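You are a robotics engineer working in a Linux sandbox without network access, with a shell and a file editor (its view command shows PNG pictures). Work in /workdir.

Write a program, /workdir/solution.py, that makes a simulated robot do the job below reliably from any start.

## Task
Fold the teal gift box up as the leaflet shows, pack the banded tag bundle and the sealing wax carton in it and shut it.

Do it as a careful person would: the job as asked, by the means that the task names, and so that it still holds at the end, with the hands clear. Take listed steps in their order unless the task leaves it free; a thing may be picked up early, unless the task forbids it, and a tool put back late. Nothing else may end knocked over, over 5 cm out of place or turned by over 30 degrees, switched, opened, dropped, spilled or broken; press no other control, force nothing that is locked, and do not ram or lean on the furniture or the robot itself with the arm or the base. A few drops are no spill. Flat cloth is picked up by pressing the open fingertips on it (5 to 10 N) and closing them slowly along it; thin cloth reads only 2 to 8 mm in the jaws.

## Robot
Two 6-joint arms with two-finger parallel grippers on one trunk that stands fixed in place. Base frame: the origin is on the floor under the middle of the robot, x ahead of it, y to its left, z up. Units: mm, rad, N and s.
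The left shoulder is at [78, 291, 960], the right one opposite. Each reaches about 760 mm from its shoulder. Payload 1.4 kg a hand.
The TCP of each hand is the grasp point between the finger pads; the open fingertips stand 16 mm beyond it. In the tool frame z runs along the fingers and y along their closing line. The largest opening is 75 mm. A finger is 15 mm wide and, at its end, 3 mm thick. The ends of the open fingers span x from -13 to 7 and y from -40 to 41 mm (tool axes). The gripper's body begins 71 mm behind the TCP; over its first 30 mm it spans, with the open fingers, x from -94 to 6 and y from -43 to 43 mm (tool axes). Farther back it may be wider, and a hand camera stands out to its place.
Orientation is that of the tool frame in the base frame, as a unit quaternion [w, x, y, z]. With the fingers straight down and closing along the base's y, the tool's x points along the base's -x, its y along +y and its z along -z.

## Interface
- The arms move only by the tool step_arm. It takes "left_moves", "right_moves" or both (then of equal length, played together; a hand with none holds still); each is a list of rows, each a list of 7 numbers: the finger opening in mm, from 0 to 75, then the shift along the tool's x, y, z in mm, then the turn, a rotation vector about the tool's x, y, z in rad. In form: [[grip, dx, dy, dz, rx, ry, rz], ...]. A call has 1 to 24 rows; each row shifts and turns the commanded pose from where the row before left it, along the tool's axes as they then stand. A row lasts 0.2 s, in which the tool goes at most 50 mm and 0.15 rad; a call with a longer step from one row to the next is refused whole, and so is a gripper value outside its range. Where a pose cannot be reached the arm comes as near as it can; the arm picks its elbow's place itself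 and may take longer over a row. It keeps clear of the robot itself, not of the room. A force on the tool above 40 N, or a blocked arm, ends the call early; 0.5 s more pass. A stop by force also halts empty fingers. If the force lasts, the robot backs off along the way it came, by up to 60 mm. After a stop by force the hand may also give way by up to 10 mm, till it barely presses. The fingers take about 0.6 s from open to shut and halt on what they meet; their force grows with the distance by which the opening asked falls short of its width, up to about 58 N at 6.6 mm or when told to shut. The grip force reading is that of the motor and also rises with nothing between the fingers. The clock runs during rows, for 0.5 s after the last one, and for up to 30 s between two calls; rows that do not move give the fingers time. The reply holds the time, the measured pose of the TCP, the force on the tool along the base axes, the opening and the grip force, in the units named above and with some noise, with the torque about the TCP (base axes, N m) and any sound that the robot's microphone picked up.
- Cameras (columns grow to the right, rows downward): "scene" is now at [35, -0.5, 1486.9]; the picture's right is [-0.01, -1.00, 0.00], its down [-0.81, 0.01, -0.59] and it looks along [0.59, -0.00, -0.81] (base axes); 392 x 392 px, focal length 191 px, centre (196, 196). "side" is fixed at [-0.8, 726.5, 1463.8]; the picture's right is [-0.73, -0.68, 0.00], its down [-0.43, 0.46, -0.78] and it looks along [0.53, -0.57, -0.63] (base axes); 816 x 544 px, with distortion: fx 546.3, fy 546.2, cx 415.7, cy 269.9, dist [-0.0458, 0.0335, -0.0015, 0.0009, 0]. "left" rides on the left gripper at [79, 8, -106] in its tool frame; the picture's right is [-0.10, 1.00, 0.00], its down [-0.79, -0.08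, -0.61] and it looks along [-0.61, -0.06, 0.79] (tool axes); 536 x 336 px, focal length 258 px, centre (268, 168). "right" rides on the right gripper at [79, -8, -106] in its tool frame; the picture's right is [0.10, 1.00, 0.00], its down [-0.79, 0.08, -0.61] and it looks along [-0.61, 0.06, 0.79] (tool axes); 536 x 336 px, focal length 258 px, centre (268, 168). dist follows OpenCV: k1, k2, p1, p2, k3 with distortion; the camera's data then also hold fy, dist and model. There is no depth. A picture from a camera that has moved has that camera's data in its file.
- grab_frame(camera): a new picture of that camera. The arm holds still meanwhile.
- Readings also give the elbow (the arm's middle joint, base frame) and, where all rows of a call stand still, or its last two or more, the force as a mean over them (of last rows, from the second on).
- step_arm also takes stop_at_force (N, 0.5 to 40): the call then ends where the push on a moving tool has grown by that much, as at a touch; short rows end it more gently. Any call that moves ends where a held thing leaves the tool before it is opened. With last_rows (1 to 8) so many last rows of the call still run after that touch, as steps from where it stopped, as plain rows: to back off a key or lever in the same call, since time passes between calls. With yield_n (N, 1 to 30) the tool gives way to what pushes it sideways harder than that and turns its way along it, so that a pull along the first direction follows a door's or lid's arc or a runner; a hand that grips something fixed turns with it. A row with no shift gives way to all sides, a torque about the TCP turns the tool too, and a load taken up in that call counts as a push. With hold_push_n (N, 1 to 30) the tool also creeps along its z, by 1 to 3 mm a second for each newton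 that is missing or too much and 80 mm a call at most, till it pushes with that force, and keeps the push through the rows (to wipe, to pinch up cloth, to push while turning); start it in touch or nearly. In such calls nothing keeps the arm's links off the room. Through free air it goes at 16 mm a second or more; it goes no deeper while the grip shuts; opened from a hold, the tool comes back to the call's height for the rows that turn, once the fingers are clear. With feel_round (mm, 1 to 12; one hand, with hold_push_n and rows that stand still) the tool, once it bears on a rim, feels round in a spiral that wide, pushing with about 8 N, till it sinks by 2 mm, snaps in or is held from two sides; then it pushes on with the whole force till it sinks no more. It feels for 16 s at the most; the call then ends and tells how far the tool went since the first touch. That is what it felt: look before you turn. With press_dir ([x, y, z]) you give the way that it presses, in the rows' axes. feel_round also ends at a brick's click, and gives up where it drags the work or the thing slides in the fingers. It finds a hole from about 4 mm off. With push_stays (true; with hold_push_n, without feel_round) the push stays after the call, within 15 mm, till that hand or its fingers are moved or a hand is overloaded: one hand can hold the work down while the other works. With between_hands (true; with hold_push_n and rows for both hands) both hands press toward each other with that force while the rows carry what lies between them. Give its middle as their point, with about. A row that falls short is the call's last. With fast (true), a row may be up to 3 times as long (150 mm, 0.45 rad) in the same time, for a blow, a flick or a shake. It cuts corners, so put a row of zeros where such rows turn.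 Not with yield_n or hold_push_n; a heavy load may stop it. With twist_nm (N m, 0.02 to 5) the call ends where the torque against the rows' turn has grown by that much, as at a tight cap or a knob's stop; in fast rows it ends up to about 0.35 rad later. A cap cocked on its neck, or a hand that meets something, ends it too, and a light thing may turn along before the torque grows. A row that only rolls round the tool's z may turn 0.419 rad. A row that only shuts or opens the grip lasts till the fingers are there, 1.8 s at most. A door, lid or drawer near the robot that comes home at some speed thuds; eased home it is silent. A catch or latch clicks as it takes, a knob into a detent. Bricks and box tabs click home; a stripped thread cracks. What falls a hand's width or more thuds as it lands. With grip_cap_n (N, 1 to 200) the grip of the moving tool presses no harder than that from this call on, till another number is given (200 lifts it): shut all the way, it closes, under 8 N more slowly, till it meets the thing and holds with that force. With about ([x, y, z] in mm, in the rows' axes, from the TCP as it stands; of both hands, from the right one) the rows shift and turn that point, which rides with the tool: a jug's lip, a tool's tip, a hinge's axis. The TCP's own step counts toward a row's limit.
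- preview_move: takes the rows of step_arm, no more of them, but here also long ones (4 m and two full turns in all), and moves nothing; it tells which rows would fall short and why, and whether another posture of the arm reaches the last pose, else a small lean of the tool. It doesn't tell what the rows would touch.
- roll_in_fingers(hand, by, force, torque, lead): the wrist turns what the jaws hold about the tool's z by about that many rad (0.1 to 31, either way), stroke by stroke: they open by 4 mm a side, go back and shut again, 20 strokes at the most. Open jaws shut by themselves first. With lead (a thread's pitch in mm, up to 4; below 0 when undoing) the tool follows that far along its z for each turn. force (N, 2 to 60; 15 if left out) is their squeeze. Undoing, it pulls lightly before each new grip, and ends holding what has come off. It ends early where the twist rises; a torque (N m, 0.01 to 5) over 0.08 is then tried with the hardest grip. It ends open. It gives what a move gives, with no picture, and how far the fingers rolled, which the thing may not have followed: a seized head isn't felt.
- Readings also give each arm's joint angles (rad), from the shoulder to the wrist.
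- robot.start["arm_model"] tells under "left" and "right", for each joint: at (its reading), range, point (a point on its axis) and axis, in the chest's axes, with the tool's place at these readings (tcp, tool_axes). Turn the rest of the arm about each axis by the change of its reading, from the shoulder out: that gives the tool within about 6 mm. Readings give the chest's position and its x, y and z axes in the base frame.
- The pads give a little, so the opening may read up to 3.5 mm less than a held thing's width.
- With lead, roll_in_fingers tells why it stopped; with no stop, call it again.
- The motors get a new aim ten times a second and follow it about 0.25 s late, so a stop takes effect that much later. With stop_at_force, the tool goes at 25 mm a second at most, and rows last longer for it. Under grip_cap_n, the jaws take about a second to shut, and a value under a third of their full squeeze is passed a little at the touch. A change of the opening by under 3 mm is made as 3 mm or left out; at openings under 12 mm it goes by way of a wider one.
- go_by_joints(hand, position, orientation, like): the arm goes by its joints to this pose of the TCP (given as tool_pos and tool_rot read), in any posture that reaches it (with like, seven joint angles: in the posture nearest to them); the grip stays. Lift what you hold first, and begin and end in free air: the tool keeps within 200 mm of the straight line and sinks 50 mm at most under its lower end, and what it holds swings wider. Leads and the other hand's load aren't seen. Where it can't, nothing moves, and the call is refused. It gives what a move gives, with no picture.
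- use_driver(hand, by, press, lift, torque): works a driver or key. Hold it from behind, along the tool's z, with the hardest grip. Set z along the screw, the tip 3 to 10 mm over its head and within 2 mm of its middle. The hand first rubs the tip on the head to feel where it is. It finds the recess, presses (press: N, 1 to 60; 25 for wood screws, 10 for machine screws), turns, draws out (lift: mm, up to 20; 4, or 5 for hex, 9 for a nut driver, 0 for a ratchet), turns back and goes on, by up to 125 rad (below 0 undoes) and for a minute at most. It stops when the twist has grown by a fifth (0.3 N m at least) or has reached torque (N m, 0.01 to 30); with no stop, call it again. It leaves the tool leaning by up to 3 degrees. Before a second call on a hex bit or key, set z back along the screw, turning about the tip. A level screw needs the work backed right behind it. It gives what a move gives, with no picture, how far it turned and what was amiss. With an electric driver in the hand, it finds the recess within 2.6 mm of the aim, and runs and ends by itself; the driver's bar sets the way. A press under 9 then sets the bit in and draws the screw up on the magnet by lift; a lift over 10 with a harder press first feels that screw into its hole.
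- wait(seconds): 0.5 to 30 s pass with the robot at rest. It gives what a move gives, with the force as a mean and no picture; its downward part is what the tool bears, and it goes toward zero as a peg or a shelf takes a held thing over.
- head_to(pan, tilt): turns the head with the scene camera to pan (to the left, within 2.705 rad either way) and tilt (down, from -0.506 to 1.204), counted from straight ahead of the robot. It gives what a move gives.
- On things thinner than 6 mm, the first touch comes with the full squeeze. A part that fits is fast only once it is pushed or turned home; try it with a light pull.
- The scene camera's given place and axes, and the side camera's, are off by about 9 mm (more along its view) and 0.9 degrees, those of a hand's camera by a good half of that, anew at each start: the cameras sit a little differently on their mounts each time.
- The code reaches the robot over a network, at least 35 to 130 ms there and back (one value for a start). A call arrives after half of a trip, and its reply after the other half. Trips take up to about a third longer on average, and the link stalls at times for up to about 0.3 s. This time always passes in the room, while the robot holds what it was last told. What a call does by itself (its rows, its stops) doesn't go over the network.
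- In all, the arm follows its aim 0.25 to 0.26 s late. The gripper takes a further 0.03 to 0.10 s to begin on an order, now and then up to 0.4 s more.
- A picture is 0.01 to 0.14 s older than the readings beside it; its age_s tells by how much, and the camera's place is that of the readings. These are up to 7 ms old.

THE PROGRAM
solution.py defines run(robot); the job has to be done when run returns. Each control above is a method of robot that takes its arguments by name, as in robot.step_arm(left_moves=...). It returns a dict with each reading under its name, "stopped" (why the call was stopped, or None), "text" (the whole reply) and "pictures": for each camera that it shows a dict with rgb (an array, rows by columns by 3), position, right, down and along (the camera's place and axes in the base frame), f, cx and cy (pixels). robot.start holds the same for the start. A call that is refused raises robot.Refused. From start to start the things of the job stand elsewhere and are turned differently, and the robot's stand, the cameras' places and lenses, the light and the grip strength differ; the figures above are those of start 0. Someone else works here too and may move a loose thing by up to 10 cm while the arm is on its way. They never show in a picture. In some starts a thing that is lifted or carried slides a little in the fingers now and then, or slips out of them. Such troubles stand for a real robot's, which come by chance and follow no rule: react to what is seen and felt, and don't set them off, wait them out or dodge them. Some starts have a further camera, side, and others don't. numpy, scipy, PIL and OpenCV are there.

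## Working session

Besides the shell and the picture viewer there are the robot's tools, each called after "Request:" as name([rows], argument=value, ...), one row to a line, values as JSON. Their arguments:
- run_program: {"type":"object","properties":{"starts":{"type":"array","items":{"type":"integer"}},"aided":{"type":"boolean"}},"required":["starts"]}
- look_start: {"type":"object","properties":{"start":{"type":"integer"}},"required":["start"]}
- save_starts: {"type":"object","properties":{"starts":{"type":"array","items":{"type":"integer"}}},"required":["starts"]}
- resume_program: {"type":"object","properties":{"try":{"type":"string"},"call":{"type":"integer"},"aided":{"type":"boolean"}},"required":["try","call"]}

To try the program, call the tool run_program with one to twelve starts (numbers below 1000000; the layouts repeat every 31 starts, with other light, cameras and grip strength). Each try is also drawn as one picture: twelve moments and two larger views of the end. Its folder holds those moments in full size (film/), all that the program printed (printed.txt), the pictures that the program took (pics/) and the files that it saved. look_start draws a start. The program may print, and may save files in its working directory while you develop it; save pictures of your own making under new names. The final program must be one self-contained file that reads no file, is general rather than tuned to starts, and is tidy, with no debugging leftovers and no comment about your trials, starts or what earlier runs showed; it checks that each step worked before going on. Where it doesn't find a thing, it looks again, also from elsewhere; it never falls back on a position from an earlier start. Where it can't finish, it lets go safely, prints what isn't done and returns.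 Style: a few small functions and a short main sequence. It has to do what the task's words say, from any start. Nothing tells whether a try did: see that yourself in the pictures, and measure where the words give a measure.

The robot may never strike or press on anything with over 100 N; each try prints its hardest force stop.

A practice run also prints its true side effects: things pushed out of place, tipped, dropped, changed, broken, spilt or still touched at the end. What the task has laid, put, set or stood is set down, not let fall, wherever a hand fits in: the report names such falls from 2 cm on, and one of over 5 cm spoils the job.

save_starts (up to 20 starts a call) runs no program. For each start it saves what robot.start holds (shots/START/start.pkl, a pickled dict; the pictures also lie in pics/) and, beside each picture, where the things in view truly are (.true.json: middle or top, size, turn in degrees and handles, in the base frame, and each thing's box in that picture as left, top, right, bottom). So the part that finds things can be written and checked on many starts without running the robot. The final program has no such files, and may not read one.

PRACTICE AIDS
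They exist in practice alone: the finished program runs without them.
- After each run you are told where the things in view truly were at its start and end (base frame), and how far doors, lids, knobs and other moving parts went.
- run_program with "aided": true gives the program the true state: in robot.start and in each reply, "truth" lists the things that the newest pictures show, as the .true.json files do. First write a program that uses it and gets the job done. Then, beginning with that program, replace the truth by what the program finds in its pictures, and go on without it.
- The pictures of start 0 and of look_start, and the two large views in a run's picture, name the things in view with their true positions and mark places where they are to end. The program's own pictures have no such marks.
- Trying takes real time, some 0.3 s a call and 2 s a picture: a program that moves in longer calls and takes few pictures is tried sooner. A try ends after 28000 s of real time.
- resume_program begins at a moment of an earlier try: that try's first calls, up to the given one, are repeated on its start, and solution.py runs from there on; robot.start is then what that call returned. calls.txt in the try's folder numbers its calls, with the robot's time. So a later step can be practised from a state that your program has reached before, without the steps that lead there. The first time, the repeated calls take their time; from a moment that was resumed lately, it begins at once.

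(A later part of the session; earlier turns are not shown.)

```bash
cd /workdir; cat src/a_geo.py src/b_box.py; cat dev/devrig.py dev/p2.py dev/p6.py
```

```text
"""Fold the teal mailer box, pack the tag bundle and the wax carton in it, and shut it.

Lengths are in mm, angles in degrees unless they are joint angles or rotation vectors.
The box's frame lies on the table under the middle of its base: u (x) runs from the near
side to the far side, v (y) from the front wall to the lid, z up.
"""
from contextlib import suppress
from functools import lru_cache
from itertools import product

import cv2
import numpy as np
from numpy.linalg import inv, norm
from scipy.ndimage import binary_opening, distance_transform_edt, gaussian_filter, map_coordinates, maximum_filter

LEFT, RIGHT = 'left', 'right'
HANDS = (LEFT, RIGHT)
OTHER = {LEFT: RIGHT, RIGHT: LEFT}
TABLE = 750.


class Trouble(Exception):
    """A step that could not be done."""


# ---------------------------------------------------------------- geometry

def vec(*a):
    return np.array(a, float)


def rot(v):
    return cv2.Rodrigues(np.array(v, float))[0]


def rotvec(R):
    return cv2.Rodrigues(np.ascontiguousarray(R))[0].ravel()


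def sin(a):
    return np.sin(np.radians(a))


def cos(a):
    return np.cos(np.radians(a))


def spin(angles, axis):
    """Turns by any array of angles (rad) about one axis."""
    K, a = np.cross(np.eye(3), axis), np.asarray(angles)[..., None, None]
    return np.eye(3) + np.sin(a) * K + (1 - np.cos(a)) * (K @ K)


def pose(p=(0, 0, 0), R=np.eye(3)):
    T = np.zeros((*R.shape[:-2], 4, 4))
    T[..., :3, :3], T[..., :3, 3], T[..., 3, 3] = R, p, 1
    return T


def nudge(six):
    return pose(six[:3], rot(six[3:]))


def flat_pose(x, y, yaw, z=TABLE):
    return pose(np.stack(np.broadcast_arrays(x, y, z), -1), spin(np.radians(yaw), (0, 0, 1)))


def apply(T, points):
    points = np.asarray(points, float)
    if points.ndim == 1:
        return T[..., :3, :3] @ points + T[..., :3, 3]
    return points @ T[..., :3, :3].swapaxes(-1, -2) + T[..., None, :3, 3]


def leaning(lean, toward):
    """The turn that swings downward fingers by `lean` toward the heading `toward`."""
    return rot(np.radians(lean) * vec(sin(toward), -cos(toward), 0))


def hand_axes(closing, lean=0, toward=0, pitch=0):
    """Fingers down with the tool's y along the heading `closing`, pitched about that line, then leant."""
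    down = rot((0, 0, np.radians(closing - 90))) @ np.diag([-1., 1, -1])
    return leaning(lean, toward) @ down @ rot((0, np.radians(pitch), 0))


# ---------------------------------------------------------------- the arms

TIP = 16.
FINGERTIPS = (0, 0, TIP)
STICTION = vec(4, 10, 8, 6, 6, 5) / 1000        # rad by which each joint trails its aim
STIFFNESS = vec(80, 80, 80, 10, 10, 10)         # N m per rad
LOW = vec(-2.583, -1.536, .035, -1.536, .035, -2.059)
HIGH = vec(3.019, 2.059, 3.054, 1.536, 3.107, 2.059)
SIDE = {LEFT: 1, RIGHT: -1}
SHOULDER = {h: vec(60, 300 * SIDE[h], 960) for h in HANDS}
LINKS = np.array([(20, 0, 0), (0, 0, 264), (-60, 0, 245), (0, 0, 73.9), (0, 0, 0), (44, 0, 166.4)])


def chain(hand, q):
    """The place and axis of each joint, and the tool's pose. Like all that follows, it takes many postures at once."""
    axes = np.array([(0, 0, -SIDE[hand]), (0, 1, 0), (0, 1, 0), (0, 1, 0), (-SIDE[hand], 0, 0), (0, 0, -SIDE[hand])], float)
    p, R, places, lines = SHOULDER[hand] + 0 * q[..., :3], np.eye(3), [], []
    for j, (axis, link) in enumerate(zip(axes, LINKS)):
        R = R @ spin(q[..., j] - np.pi / 2 * (j == 4), axis)
        places.append(p)
        lines.append(R @ axis)
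        p = p + R @ link
    return np.stack(places, -2), np.stack(lines, -2), pose(p, R)


def forward(hand, q):
    return chain(hand, q)[2]


def backward(hand, T):
    """The joint angles for a pose of the tool."""
    wx, wy, wz = np.moveaxis(apply(T, -LINKS[5]) - SHOULDER[hand], -1, 0)
    heading = np.arctan2(wy, wx)
    M = np.moveaxis(spin(-heading, (0, 0, 1)) @ T[..., :3, :3], (-2, -1), (0, 1))
    pitch = np.arctan2(M[0, 2], M[2, 2]) % (2 * np.pi)
    x, z = np.hypot(wx, wy) - 20 - 73.9 * np.sin(pitch), wz - 73.9 * np.cos(pitch)
    upper, fore = 264, np.hypot(60, 245)
    bend = np.arccos(np.clip((x * x + z * z - upper ** 2 - fore ** 2) / (2 * upper * fore), -1, 1))
    shoulder = np.arctan2(x, z) - np.arctan2(fore * np.sin(bend), upper + fore * np.cos(bend))
    elbow = bend + np.arctan2(60, 245)
    return np.stack([-SIDE[hand] * heading, shoulder, elbow, pitch - shoulder - elbow,
                     np.pi / 2 + SIDE[hand] * np.arcsin(np.clip(M[1, 2], -1, 1)), -SIDE[hand] * np.arctan2(M[1, 0], M[1, 1])], -1)


def joint_room(q):
    """How far (rad) the joints are from their stops and the arm from being stretched out."""
    return np.minimum(np.minimum(q - LOW, HIGH - q).min(-1), (q[..., 2] - .5) / 2)


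def turned(T, vectors):
    return (T[..., :3, :3] @ np.asarray(vectors, float)[..., None])[..., 0]


def pushing(hand, q, point, force):
    """The joint angles to ask for so that a point of the tool, staying where it is at q, pushes with that force."""
    places, lines, T = chain(hand, q)
    levers = (turned(T, point) + T[..., :3, 3])[..., None, :] - places
    return q + (np.cross(lines, levers) * force[..., None, :]).sum(-1) / 1000 / STIFFNESS


def weight_torques(hand, q):
    """Roughly what the arm's weight asks of its joints (N m)."""
    places, lines, T = chain(hand, q)
    middles = np.stack([(places[..., 1, :] + places[..., 2, :]) / 2, (places[..., 2, :] + places[..., 3, :]) / 2,
                        places[..., 4, :], apply(T, (-44, 0, -71))], -2)
    borne = np.triu(np.tile(vec(1.2, 1, .5, .7) * .00981, (3, 1)))
    return -np.cross(lines[..., 1:4, :], borne @ middles - borne.sum(1)[:, None] * places[..., 1:4, :])[..., 2]


@lru_cache(None)
def hand_balls(opening, coarse=False):
    """Balls (x, y, z, radius) in the tool's frame that fill the hand and its camera."""
    balls = [(x, y, -86, 17) for x in (-79, -56, -33, -10) for y in (-28, 0, 28)] + [(x, y, -79, 8) for x in (-86, -2) for y in (-35, 35)]
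    balls += [(-44, 0, z, 33) for z in (-115, -140, -166)] + [(x, 0, -115, 9) for x in range(0, 80, 15)] + [(88, 0, -117, 22)]
    slices = ((14, -7, 3), (8, -12, 4), (0, -18, 5), (-10, -25, 7), (-22, -33, 10), (-35, -42, 16), (-48, -52, 20), (-62, -60, 20))
    for z, rear, thick in slices[::2] if coarse else slices:
        r = thick / 2 + .5
        for x, side in product(np.linspace(rear + r, 7.5 - r, 2 if coarse else max(2, int((7 - rear) / max(thick, 6)) + 1)), (-1, 1)):
            balls.append((x, side * (opening + thick) / 2, z, r))
    return np.array(balls, float)


def with_radii(points, radii):
    return np.concatenate([points, np.broadcast_to(radii, points.shape[:-1])[..., None]], -1)


def moved(T, balls):
    return with_radii(apply(T, balls[:, :3]), balls[:, 3])


def arm_balls(hand, q, opening, coarse=True):
    """Balls in the base frame that fill the whole arm: 7 for the upper arm, 9 for forearm and wrist, then the hand."""
    places, lines, T = chain(hand, q)
    _, shoulder, elbow, wrist, yaw, _ = np.moveaxis(places, -2, 0)
    along, across = (wrist - elbow) / np.hypot(60, 245), lines[..., 2, :]
    bent = elbow + 36 * along + 50 * np.cross(along, across)
    links = [a + (b - a) * t for a, b in ((shoulder, elbow), (bent, wrist)) for t in np.linspace(0, 1, 7)]
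    links = np.stack([*links, wrist, yaw + 40 * np.cross(yaw - wrist, across) / 73.9], -2)
    return np.concatenate([with_radii(links, [37] * 14 + [42, 36]), moved(T, hand_balls(round(opening), coarse))], -2)


def gap(a, b):
    """The least distance between two sets of balls."""
    squares = (a[..., :3] ** 2).sum(-1)[..., None] + (b[..., :3] ** 2).sum(-1)[..., None, :] - 2 * a[..., :3] @ b[..., :3].swapaxes(-1, -2)
    return (np.sqrt(abs(squares)) - a[..., :, None, 3] - b[..., None, :, 3]).min((-1, -2))


def body_room(hand, balls):
    """By how much an arm keeps more than the needed distance from the robot's platform and from itself."""
    x, y, z, r = np.moveaxis(balls[..., 14:, :], -1, 0)
    platform = norm(np.maximum([x - 156, abs(y) - 412, abs(z - 826) - 34], 0), axis=0) - r
    foot, hand_part = np.array([(*SHOULDER[hand][:2], z, 45) for z in (880, 920, 960)]), balls[..., 16:, :]
    return np.minimum(platform.min(-1) - 22, np.minimum(gap(hand_part, balls[..., :7, :]), gap(hand_part, foot)) - 20)


# ---------------------------------------------------------------- the blank

HALF = 1.4          # half the card's thickness
SET = .55           # the share of a fold that a crease keeps


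def mirrored(outline):
    return [(-u, v) for u, v in outline][::-1]


def make_panels():
    """For each panel: its parent, a point of its crease, the crease's direction and its outline, all lying flat."""
    def both(half):
        return half + mirrored(half)
    panels = {'base': (None, None, None, both([(94, -86.6), (94, 86.6)])),
              'front': ('base', (0, -86.6), (-1, 0), both([(95, -137.6), (95, -86.6)])),
              'top': ('front', (0, -137.6), (-1, 0), both([(91.5, -144.3), (91.5, -137.6)])),
              'inner': ('top', (0, -144.3), (-1, 0), both([(88, -192), (91, -144.3)])),
              'back': ('base', (0, 86.6), (1, 0), both([(94, 86.6), (94, 137.6)])),
              'lid': ('back', (0, 137.6), (1, 0), both([(89.6, 137.6), (89.6, 300.6)])),
              'flap': ('lid', (0, 300.6), (1, 0), both([(85, 300.6), (73, 343)]))}
    ear = [(98, 83.3), (143.3, 83.3), (143.3, 121), (133.5, 141.3), (98, 141.3)]
    wing = [(89.6, 144), (101, 148), (113, 159), (124, 175), (132.5, 192), (132.5, 277), (89.6, 294)]
    for side, s, put in (('far', 1, list), ('near', -1, mirrored)):
        panels[side] = ('base', (94 * s, 0), (0, -s), put([(94, -83.3), (145.2, -83.3), (145.2, 83.3), (94, 83.3)]))
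        panels[side + ' front ear'] = (side, (0, -83.3), (-1, 0), put([(u, -v) for u, v in ear][::-1]))
        panels[side + ' back ear'] = (side, (0, 83.3), (1, 0), put(ear))
        panels[side + ' wing'] = ('lid', (89.6 * s, 0), (0, -s), put(wing))
        panels[side + ' tab'] = ('inner', (0, -192), (-1, 0), put([(35, -195), (66, -195), (67.5, -192), (33.5, -192)]))
    return panels


PANELS = make_panels()
CREASES = [name for name in PANELS if name != 'base' and 'tab' not in name]


def panel_frames(angles):
    """For each panel the pose that takes its flat outline (at z = 0) to its place in the box's frame."""
    frames = {'base': pose((0, 0, HALF))}
    for name, (parent, point, axis, _) in PANELS.items():
        if parent:
            R, p = rot(np.radians(angles.get(name, 0)) * vec(*axis, 0)), vec(*point, 0)
            frames[name] = frames[parent] @ pose(p - R @ p, R)
    return frames


def lineage(name):
    return [] if name == 'base' else [name] + lineage(PANELS[name][0])


def raised(points, z=0.):
    return np.c_[np.asarray(points, float)[:, :2], np.full(len(points), z)]


def edge_lines(outline):
    corners = np.array(outline, float)
    runs = np.roll(corners, -1, 0) - corners
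    normals = np.c_[runs[:, 1], -runs[:, 0]] / norm(runs, axis=1)[:, None]
    return normals.T, (corners * normals).sum(1)


EDGES = {name: edge_lines(panel[3]) for name, panel in PANELS.items()}


def rim_samples(outline, step=5):
    """Points (u, v) along an outline, each with the outline's direction there and whether the card is cut there."""
    corners, samples = np.array(outline, float), []
    for a, b in zip(corners, np.roll(corners, -1, 0)):
        n, run = int(round(norm(b - a) / step)), (b - a) / norm(b - a)
        for point in a + (b - a) * (np.arange(n)[:, None] + .5) / n:
            beside = point + (run[1], -run[0])
            samples.append((*point, *run, not any((beside @ normals < levels).all() for normals, levels in EDGES.values())))
    return np.array(samples)


RIMS = {name: rim_samples(panel[3]) for name, panel in PANELS.items()}


def panel_gap(balls, frames, name):
    """The distance between some balls and a panel, in the box's frame."""
    local, (normals, levels) = (balls[..., :3] - frames[name][:3, 3]) @ frames[name][:3, :3], EDGES[name]
    beside = np.maximum((local[..., :2] @ normals - levels).max(-1), 0)
    return (np.hypot(beside, np.maximum(abs(local[..., 2]) - HALF, 0)) - balls[..., 3]).min(-1)


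def box_gap(balls, frames, skip=()):
    return np.min([panel_gap(balls, frames, name) for name in ('base', *CREASES) if name not in skip], 0)

import os, pickle, time, traceback
def fmt(v,n=0): return '['+' '.join(f'{x:.{n}f}' for x in v)+']'
SHORT={'left side':'near','right side':'far','front wall':'front','wall top':'top','inner wall':'inner','back wall':'back','lid':'lid','lid flap':'flap',
 'left front ear':'near front ear','right front ear':'far front ear','left back ear':'near back ear','right back ear':'far back ear','left lid wing':'near wing','right lid wing':'far wing'}
ABB={n:(''.join(w[0] for w in n.split()) if ' ' in n else n) for n in CREASES}
START=int(os.getcwd().split('start')[-1].split('_')[0]) if 'start' in os.getcwd() else -1
LINES=[]
def log(*a): LINES.append(' '.join(map(str,a))); open('log.txt','a').write(LINES[-1]+'\n')
def draw(belief,c,k=1):
    im=cv2.resize(c['rgb'][...,::-1],None,fx=k,fy=k,interpolation=cv2.INTER_CUBIC); T=inv(belief.camera(c))@belief.box()
    for n,F in panel_frames(belief.angles()).items():
        Q=apply(T@F,raised(PANELS[n][3]))
        for a,b in zip(Q,np.roll(Q,1,0)):
            if min(a[2],b[2])>10: cv2.line(im,*[tuple(int(v) for v in np.clip(((project(c,x)+.5)*k-.5)*16,-1e6,1e6)) for x in(a,b)],(0,0,255),1,cv2.LINE_AA,4)
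    return im
class Spy:
    def __init__(s,robot): s.r=robot; s.n=0; s.truth={}; s.start=robot.start; s.Refused=robot.Refused; s.log=[]; s.fresh=set(); s.t=0; s.note(robot.start); s.shown={}
    def note(s,r):
        s.fresh=set()
        for t in r.get('truth') or []: n=t['name'].replace('teal gift box ',''); s.truth[SHORT.get(n,n)]=t; s.fresh.add(SHORT.get(n,n))
        s.t=r.get('time',s.t)
    def __getattr__(s,name):
        def call(**kw):
            if s.t>LIMIT: raise TimeoutError
            r=getattr(s.r,name)(**kw); s.n+=1; s.note(r)
            s.log.append((s.n,name,kw,{k:v for k,v in r.items() if k not in('pictures','text','truth')},s.angles()))
            for k,v in r.items():
                if (k in('stopped','heard') or k.startswith(('left hand','right hand'))) and v: log(f'   !{s.n} {k[:22]}: {str(v)[:80]}')
            return r
        return call
    def angles(s): return {n:t['now'] for n,t in s.truth.items() if 'now' in t}
    def place(s): t=s.truth['teal gift box']; return vec(*t['centre'][:2],t['yaw'])
    def changes(s):
        new={n:a for n,a in s.angles().items() if abs(a-s.shown.get(n,0))>1.5}; s.shown.update(new); out=[f'{ABB[n]}={a:.0f}' for n,a in new.items()]
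        for n,t in s.truth.items():
            if 'centre' in t and 'now' not in t and 'yaw' in t and n not in CREASES:
                p=vec(*t['centre'],t['yaw'])
                if n not in s.shown: s.shown[n]=p
                elif (abs(p-s.shown[n])>(3,3,30 if 'box' in n else 3,1.5)).any(): s.shown[n]=p; out.append(n.split()[-1]+fmt(p[[0,1,3]] if 'box' in n else p))
        return ' '.join(out)
def say(g,*a): log(g.robot.n,f'{g.robot.t:.0f}s',*a,g.robot.changes())
def wrap(owner,name):
    def deco(f):
        old=owner[name] if isinstance(owner,dict) else getattr(owner,name); new=lambda *a,**k: f(old,*a,**k)
        owner.__setitem__(name,new) if isinstance(owner,dict) else setattr(owner,name,new)
    return deco
def mark(g,name=''):
    d=dict(rig={k:v for k,v in vars(g).items() if k not in('robot','arms','belief','table')},n=g.robot.n,truth=g.robot.truth,arms={h:vars(a) for h,a in g.arms.items()},belief=vars(g.belief),table=g.table and vars(g.table))
    pickle.dump(d,open(f'state{g.robot.n}.pkl','wb')); say(g,'MARK',name)
def revive(robot,state):
    d=pickle.load(open(state,'rb')); g=Rig.__new__(Rig); g.__dict__.update(d['rig']); g.robot=robot; robot.n=d['n']; robot.truth={**d['truth'],**robot.truth}
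    g.arms={h:Arm(h) for h in HANDS}; g.belief=Belief(d['belief']['mounts']); g.belief.__dict__.update(d['belief']); g.table=Table.__new__(Table); g.table.__dict__.update(d['table'])
    for h in HANDS: g.arms[h].__dict__.update(d['arms'][h])
    return g
FITS=[]; SNAP=True; LIMIT=900
def snap(g,name):
    cam='side' if 'side' in g.robot.start['pictures'] else 'scene'
    p=g.robot.grab_frame(camera=cam)['pictures'][cam]
    if 'rgb' not in p or 'position' not in p: return
    c=apply(inv(camera_pose(p)),apply(g.belief.box(),(0,20,30))); x,y=project(p,c); k=p['f']/c[2]; s=420/(460*k)
    cv2.imwrite(f'd{g.robot.n:03d}_{name}.jpg',cv2.warpAffine(p['rgb'][...,::-1],np.array([[s,0,210-s*x],[0,s,170-s*y]]),(420,320),flags=cv2.INTER_CUBIC))
@wrap(Fit,'solve')
def _(old,s):
    r=old(s); FITS.append(s.agreement(r[0])); return r
@wrap(Fit,'surprises')
def _(old,s,z,*a):
    r=old(s,z,*a)
    if r: log('   SURPRISE',{ABB[k]:v for k,v in r.items()})
    return r
@wrap(Rig,'look')
def _(old,g,camera,picture=None):
    picture=picture or g.picture(camera); b=g.belief
    pickle.dump(dict(picture={k:v for k,v in picture.items() if k not in('teal','blue')},belief=vars(b),truth=g.robot.truth,fresh=g.robot.fresh),open(f'look{g.robot.n:03d}.pkl','wb'))
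    tip=lambda: apply(inv(b.box())@g.tool(camera),FINGERTIPS) if camera in HANDS else b.place.copy()
    before=tip(); ok=old(g,camera,picture); t=g.robot.angles(); a=b.angles()
    wrong=' '.join(f'{ABB[n]}:{a[n]:.0f}/{t[n]:.0f}' for n in t if abs(a[n]-t[n])>4 and n in g.robot.fresh)
    e=b.place-g.robot.place() if 'teal gift box' in g.robot.fresh else np.zeros(3)
    say(g,f'look {camera[0]} {FITS[-1][0]:.0f}/{FITS[-1][1]}{"" if ok else " BAD"} d{fmt(tip()-before)}',('E'+fmt(e))*int((abs(e)>(5,5,2)).any()),wrong and 'W '+wrong,'|')
    cv2.imwrite(f'fit{g.robot.n:03d}.jpg',draw(b,picture)); return ok
@wrap(Move,'do')
def _(old,m,*stages,**kw):
    r=old(m,*stages,**kw); g=m.rig; h=m.hand
    if SNAP and stages[-1] not in('above','free','grip','land','level','last','near','out',0,2,4,'lean','open','up') and m.build.__qualname__[:5] not in('press','pinch','fold_'): snap(g,h[0]+'_'+str(stages[-1]))
    if stages[-1] not in('above','free') or len(stages)>1:
        held=m.holder and hasattr(m.holder,'landed') and kw.get('brace')
        say(g,' ',h[0],'+'.join(map(str,stages)),f'e{fmt(g.off_aim(h,m.aims[stages[-1]][-1]))} g{g.arms[h].width:.0f}/{g.reply[h+"_gripper_force"]:.0f}',
            f'o{g.outer_share(h,m.aims["level"][0]):.2f}' if stages[-1] in('land','level') and 'level' in m.aims else f'F{norm(m.aims["last"][-1].push):.1f}' if stages[-1]=='last' else '',
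            'h'+fmt(g.off_aim(m.holder.hand,m.holder.aims['hold'][-1])-m.holder.landed) if held else '')
    return r
@wrap(Move,'settle_on')
def _(old,m,n):
    old(m,n); log('  >',m.build.__qualname__.split('.')[0],m.hand[0],*[f'{k[:2]}{v}' for k,v in m.option.items()],f's{m.scores(m.rig.belief.place[None])[0,n]:.2f} c{m.costs[n]:.2f} pair{getattr(m,"score",0):.2f}')
@wrap(globals(),'shift_box')
def _(old,g,mover,goal):
    say(g,'SHIFT',fmt(g.belief.place),'->',fmt(goal)); old(g,mover,goal)
@wrap(Item,'locate')
def _(old,s,g,picture,middle,reach,*a):
    r=old(s,g,picture,middle,reach,*a)
    if reach[2]<90:
        t=g.robot.truth.get(s.name); say(g,'locate',s.name.split()[-1],picture['name'][0],f'{r[0]:.2f}',fmt(r[1]),t and 'true'+fmt([*t['centre'],t['yaw']]))
        pickle.dump(dict(picture={k:v for k,v in picture.items() if k not in('teal','blue')},belief=vars(g.belief),truth=g.robot.truth,args=(s.name,middle,reach,*a)),open(f'item{g.robot.n:03d}.pkl','wb'))
    return r
@wrap(Rig,'play')
def _(old,g,path,**kw):
    for h in path[0]:
        m=min(joint_room(p[h][0]) for p in path)
        if m<-.005: log('   UNREACHABLE',h,round(m,2),fmt(min((p[h][0] for p in path),key=joint_room),2))
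    return old(g,path,**kw)
for _n in ('survey','fold','hoist_front','fold_ears','raise_front','set_upright','roll_over','click_home','lock_front','pack','lift_lid','lower_lid','shut'):
    @wrap(globals(),_n)
    def _(old,g,*a,_n=_n,**k):
        log('==',_n,*[x for x in a if isinstance(x,str)]); r=old(g,*a,**k); mark(g,_n); return r
STATE=None; STATES={}
def plan(): return [survey,fold_sides,fold_front,fold_lid,pack_box,shut_box]
def run(robot):
    global STATE
    STATE=STATE or (robot.start['time']>1 and STATES[START]); t=time.time(); robot=Spy(robot); g=revive(robot,STATE) if STATE else Rig(robot)
    try:
        for step in plan():
            try: step(g)
            except Trouble as e: say(g,'TROUBLE',e); print('TROUBLE',e); withdraw(g); break
        else: STATE or withdraw(g)
    except Exception: log(traceback.format_exc()); print(LINES[-1][-300:])
    finally: pickle.dump(robot.log,open('log.pkl','wb')); print('real',round(time.time()-t),'sim',round(robot.t))
LIMIT=1400
def plan(): return [survey,fold_sides,fold_front,fold_lid,pack_box,shut_box]
LIMIT=2000
STATE='/workdir/runs/061_start17/state277.pkl'
def rq(g):
    g.heard=''; move=roll_move(g); r=roll_over(g,move) and click_home(g,move); say(g,'RESULT',r,g.heard)
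def plan(): return [rq]
```

```bash
cd /workdir; for s in 11 14; do echo "=== $s"; awk '/== pack/{p=1} p{print}' runs/065_start$s/log.txt | cut -c1-170 | head -70; done; cat /tmp/g3.py | head -40
```

```text
=== 11
== pack
  > pinch_move l si-1 al0 pi10 fl1 ti0 s0.10 c0.02 pair0.00
461 914s SHIFT [589 171 46] -> [469 131 10] 
465 917s look l 32/41 d[-2 2 -0] E[3 15 1]  | 
466 919s   l above+down e[-7 -2 -0] g40/0   
467 922s   l grip e[-6 0 -5] g2/34   box[582 151 44]
468 923s   l hold e[-6 1 -5] g2/34   
471 928s look l 54/69 d[-0 -3 -0] E[12 12 1] W near:80/89 | box[460 120 8]
  > plan_transfer r fl0 sk0 ti0 pi-40 s0.11 c0.02 pair0.00
  > put_move r sl1 tu0 ti0 pi-40 s0.10 c0.00 pair0.00
477 936s locate carton r 0.38 [481 -153 -22] true[465 -165 764 157] 
479 938s   r above+down e[-2 -1 -1] g66/0   
480 940s   r grip e[-2 -2 -2] g41/13   carton[464 -167 764 156]
482 942s   r lift e[-4 -4 -4] g41/13   carton[462 -168 837 156]
   !483 stopped: stopped in row 9 (right hand): the held thing left the tool; the commanded pose 
  > plan_transfer r fl0 sk0 ti0 pi-40 s0.11 c0.02 pair0.00
  > put_move r sl1 tu0 ti0 pi-40 s0.10 c0.00 pair0.00
490 957s locate carton r 0.42 [479 -105 -10] true[464 -118 764 167] carton[464 -118 764 167]
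492 959s   r above+down e[12 4 11] g66/0   bundle[509 -63 764 164]
493 962s   r grip e[15 6 11] g34/4   bundle[510 -66 764 169] carton[468 -103 764 169]
  > plan_transfer r fl0 sk0 ti0 pi-40 s0.10 c0.02 pair0.00
  > put_move r sl1 tu0 ti0 pi-40 s0.10 c0.00 pair0.00
501 973s locate carton r 0.42 [487 -62 -12] true[475 -75 764 168] bundle[518 -38 764 168] carton[475 -75 764 168]
503 975s   r above+down e[7 2 11] g66/0   bundle[525 -34 764 167]
504 978s   r grip e[9 2 12] g37/0   carton[479 -68 764 169]
506 979s   r lift e[-3 -3 -6] g13/0   bundle[528 -29 764 168]
  > plan_transfer r fl0 sk0 ti0 pi-40 s0.10 c0.02 pair0.00
  > put_move r sl1 tu0 ti0 pi-40 s0.10 c0.00 pair0.00
514 991s locate carton r 0.38 [493 -76 -10] true[481 -90 764 168] carton[481 -90 764 168]
516 993s   r above+down e[-0 -0 -0] g66/0   
517 996s   r grip e[0 -1 -4] g41/12   
519 997s   r lift e[1 -1 -4] g41/13   carton[481 -90 838 168]
521 1001s look r 93/144 d[8 -3 2] E[4 14 2]  | carton[431 113 839 -84]
523 1005s   r above+down e[0 2 1] g41/13   carton[424 119 761 -83]
525 1007s look r 145/159 d[-1 1 -0] E[6 13 1]  | 
526 1007s locate carton r 0.41 [427 140 99] true[424 120 761 -83] 
  > plan_transfer r fl1 sk-28 ti6 pi40 s-0.32 c0.42 pair0.00
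  > put_move r sl0 tu180 ti6 pi40 s-0.22 c0.21 pair0.00
  > draw_nearer r le20 ro90 s0.09 c0.01 pair0.09
530 1019s   r above+down+draw+free e[4 -9 -3] g0/42   bundle[483 -57 764 169] board[445 -149 753 165]
  > plan_transfer r fl1 sk-28 ti6 pi40 s-0.27 c0.39 pair0.00
  > put_move r sl0 tu180 ti6 pi40 s-0.22 c0.21 pair0.00
  > draw_nearer r le20 ro-60 s0.10 c0.01 pair0.10
534 1030s   r above+down+draw+free e[3 -6 -4] g0/38   bundle[450 -87 764 167] board[425 -179 753 167]
  > plan_transfer r fl1 sk-15 ti6 pi40 s-0.13 c0.07 pair0.00
  > put_move r sl0 tu180 ti6 pi40 s-0.22 c0.21 pair0.00
  > draw_nearer r le20 ro-60 s0.11 c0.01 pair0.11
538 1040s   r above+down+draw+free e[-2 -2 1] g0/38   bundle[399 -115 764 157]
  > plan_transfer r fl1 sk-15 ti6 pi40 s0.06 c0.07 pair0.00
  > put_move r sl0 tu180 ti6 pi40 s-0.22 c0.21 pair0.00
543 1050s locate bundle r 0.25 [417 -107 -20] true[399 -115 764 157] 
545 1052s   r above+down e[-3 -2 -2] g75/0   
546 1055s   r grip e[-3 -1 -4] g48/14   bundle[403 -121 765 143]
548 1056s   r lift e[-2 -3 -6] g48/14   bundle[403 -121 839 143]
551 1065s look r 41/93 BAD d[0 0 0] E[7 -12 7]  | box[459 145 2] bundle[496 124 842 -82] carton[424 147 761 -88]
552 1065s look s 220/251 d[-2 22 -6] E[5 10 2]  | 
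   UNREACHABLE right -0.11 [0.58 1.27 0.94 0.50 1.00 2.17]
   !553 right hand out of reac: row 1 (row 1: joint 6 at its end (1 is at the shoulder); short by 19.0 mm and 0.
554 1068s   r above+down e[1 -19 75] g48/11   
   UNREACHABLE right -0.11 [0.58 1.27 0.94 0.51 1.00 2.17]
   !555 right hand out of reac: row 1 (row 1: joint 6 at its end (1 is at the shoulder); short by 34.0 mm and 0.
   UNREACHABLE right -0.11 [0.58 1.27 0.94 0.51 1.00 2.17]
   !556 right hand out of reac: row 1 (row 1: joint 6 at its end (1 is at the shoulder); short by 32.0 mm and 0.
557 1070s look r 67/90 d[-1 -2 1] E[5 12 2]  | bundle[497 128 761 -82]
558 1070s locate bundle r 0.37 [500 151 100] true[497 128 761 -82] 
558 1070s MARK pack 
== fold flap
558 1070s MARK fold 
== fold far wing
558 1070s MARK fold 
=== 14
== pack
  > pinch_move l si-1 al0 pi10 fl1 ti0 s0.10 c0.02 pair0.00
454 924s SHIFT [599 157 33] -> [479 -43 15] 
458 929s look l 44/61 d[-2 0 0] E[-10 9 2]  | 
459 931s   l above+down e[3 -3 5] g40/0   
460 934s   l grip e[3 -1 1] g2/33   
461 935s   l hold e[3 -1 2] g2/33   
464 941s look l 54/73 d[-8 1 0] E[-4 5 1] W near:84/89 | box[491 -45 15] bundle[763 -165 764 93] carton[663 -165 764 86]
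  > plan_transfer r fl1 sk-28 ti6 pi-40 s-0.07 c0.10 pair0.00
  > put_move r sl1 tu0 ti6 pi-40 s0.13 c0.00 pair0.00
  > draw_nearer r le35 ro-90 s0.07 c0.02 pair0.07
469 954s   r above+down+draw+free e[0 -3 -5] g0/41   carton[599 -175 763 82] board[713 -165 753 90]
  > plan_transfer r fl1 sk0 ti-6 pi10 s0.08 c0.03 pair0.00
  > put_move r sl1 tu0 ti-6 pi10 s0.13 c0.00 pair0.00
474 962s locate carton r 0.46 [594 -164 82] true[599 -175 763 82] 
476 964s   r above+down e[0 -3 -0] g66/0   
477 967s   r grip e[-1 -1 -3] g41/13   
479 968s   r lift e[-3 -1 -9] g41/12   carton[595 -174 833 82]
482 976s look r 61/82 d[1 -4 1] E[-6 8 1]  | carton[455 -59 827 -75]
484 979s   r above+down e[2 -0 4] g41/12   carton[457 -51 762 -74]
486 981s look r 63/66 d[0 0 0] E[-6 8 1]  | 
487 981s locate carton r 0.35 [451 -46 108] true[458 -51 761 -74] 
  > plan_transfer r fl0 sk0 ti6 pi0 s-0.96 c0.02 pair0.00
  > put_move r sl0 tu180 ti6 pi0 s0.10 c0.00 pair0.00
  > draw_nearer r le20 ro90 s-0.96 c0.01 pair-0.96
   UNREACHABLE right -0.14 [0.28 1.45 0.21 0.81 1.64 -1.46]
491 993s   r above+down+draw+free e[-61 -6 -12] g0/38   
  > plan_transfer r fl0 sk0 ti6 pi0 s-0.96 c0.02 pair0.00
  > put_move r sl0 tu180 ti6 pi0 s0.10 c0.00 pair0.00
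  > draw_nearer r le20 ro90 s-0.96 c0.01 pair-0.96
   UNREACHABLE right -0.14 [0.28 1.45 0.21 0.81 1.64 -1.46]
496 1006s   r above+down+draw+free e[-60 -4 -13] g0/42   
  > plan_transfer r fl0 sk0 ti6 pi0 s-0.96 c0.02 pair0.00
  > put_move r sl0 tu180 ti6 pi0 s0.10 c0.00 pair0.00
  > draw_nearer r le20 ro90 s-0.96 c0.01 pair-0.96
   UNREACHABLE right -0.14 [0.28 1.45 0.21 0.81 1.64 -1.46]
501 1019s   r above+down+draw+free e[-64 -6 -17] g0/42   
  > plan_transfer r fl0 sk0 ti6 pi0 s-0.96 c0.02 pair0.00
  > put_move r sl0 tu180 ti6 pi0 s0.10 c0.00 pair0.00
  > draw_nearer r le20 ro90 s-0.96 c0.01 pair-0.96
   UNREACHABLE right -0.14 [0.28 1.45 0.21 0.81 1.64 -1.46]
506 1032s   r above+down+draw+free e[-65 -5 -19] g0/42   
  > plan_transfer r fl0 sk0 ti6 pi0 s-0.96 c0.02 pair0.00
  > put_move r sl0 tu180 ti6 pi0 s0.10 c0.00 pair0.00
  > draw_nearer r le20 ro90 s-0.96 c0.01 pair-0.96
   UNREACHABLE right -0.14 [0.28 1.45 0.21 0.81 1.64 -1.46]
511 1045s   r above+down+draw+free e[-61 -7 -14] g0/38   
  > plan_transfer r fl0 sk0 ti6 pi0 s-0.96 c0.02 pair0.00
  > put_move r sl0 tu180 ti6 pi0 s0.10 c0.00 pair0.00
  > draw_nearer r le20 ro90 s-0.96 c0.01 pair-0.96
   UNREACHABLE right -0.14 [0.28 1.45 0.21 0.81 1.64 -1.46]
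516 1058s   r above+down+draw+free e[-65 -5 -14] g0/42   
  > plan_transfer r fl0 sk0 ti6 pi0 s-0.96 c0.02 pair0.00
  > put_move r sl0 tu180 ti6 pi0 s0.10 c0.00 pair0.00
  > draw_nearer r le20 ro90 s-0.96 c0.01 pair-0.96
   UNREACHABLE right -0.14 [0.28 1.45 0.21 0.81 1.64 -1.46]
521 1071s   r above+down+draw+free e[-62 -7 -17] g0/43   
  > plan_transfer r fl0 sk0 ti6 pi0 s-0.96 c0.02 pair0.00
  > put_move r sl0 tu180 ti6 pi0 s0.10 c0.00 pair0.00
  > draw_nearer r le20 ro90 s-0.96 c0.01 pair-0.96
   UNREACHABLE right -0.14 [0.28 1.45 0.21 0.81 1.64 -1.46]
526 1084s   r above+down+draw+free e[-62 -5 -16] g0/43   
526 1084s TROUBLE the banded tag bundle could not be put in 
   UNREACHABLE right -0.12 [0.27 1.37 0.27 1.16 1.62 -1.45]
import os,sys; os.environ['OMP_NUM_THREADS']='1'; os.chdir('/tmp')
import glob
exec(''.join(open(f).read() for f in sorted(glob.glob('/workdir/src/[a-y]_*.py')))+open('/workdir/dev/devrig.py').read())
class R: truth={}
g=revive(R(),'/workdir/runs/065_start11/state289.pkl'); print(g.belief.place, {k:round(v) for k,v in g.belief.angles().items() if abs(v)>5}, g.table.edge)
X=range(340,531,30); Y=range(60,261,40); A=(-5,13,31)
P=np.array([(x,y,a) for a in A for x in X for y in Y],float)
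def show(name,s):
    s=s.reshape(len(A),len(X),len(Y)); print(name,'  y=',list(Y),'yaw',A)
    for i,x in enumerate(X): print(x,' |'.join(''.join(f'{v:4.0f}' for v in s[k,i]) for k in range(len(A))))
show('room',np.clip(table_room(g,P),-99,99))
for m in roll_moves(g): show('m',np.clip(100*m.fitness(P),-99,99))
for h in HANDS: show('mover',np.clip(100*pinch_move(g, h, 0, ((0, -35, 35), .0003), sides=standing(g)).fitness(P),-99,99))
print(standing(g),table_room(g,g.belief.place[None]))
cv2.imwrite('/workdir/v/free.png',cv2.resize(np.clip(g.table.free*2,0,255).astype(np.uint8)[::-1,::-1],None,fx=3,fy=3))
```

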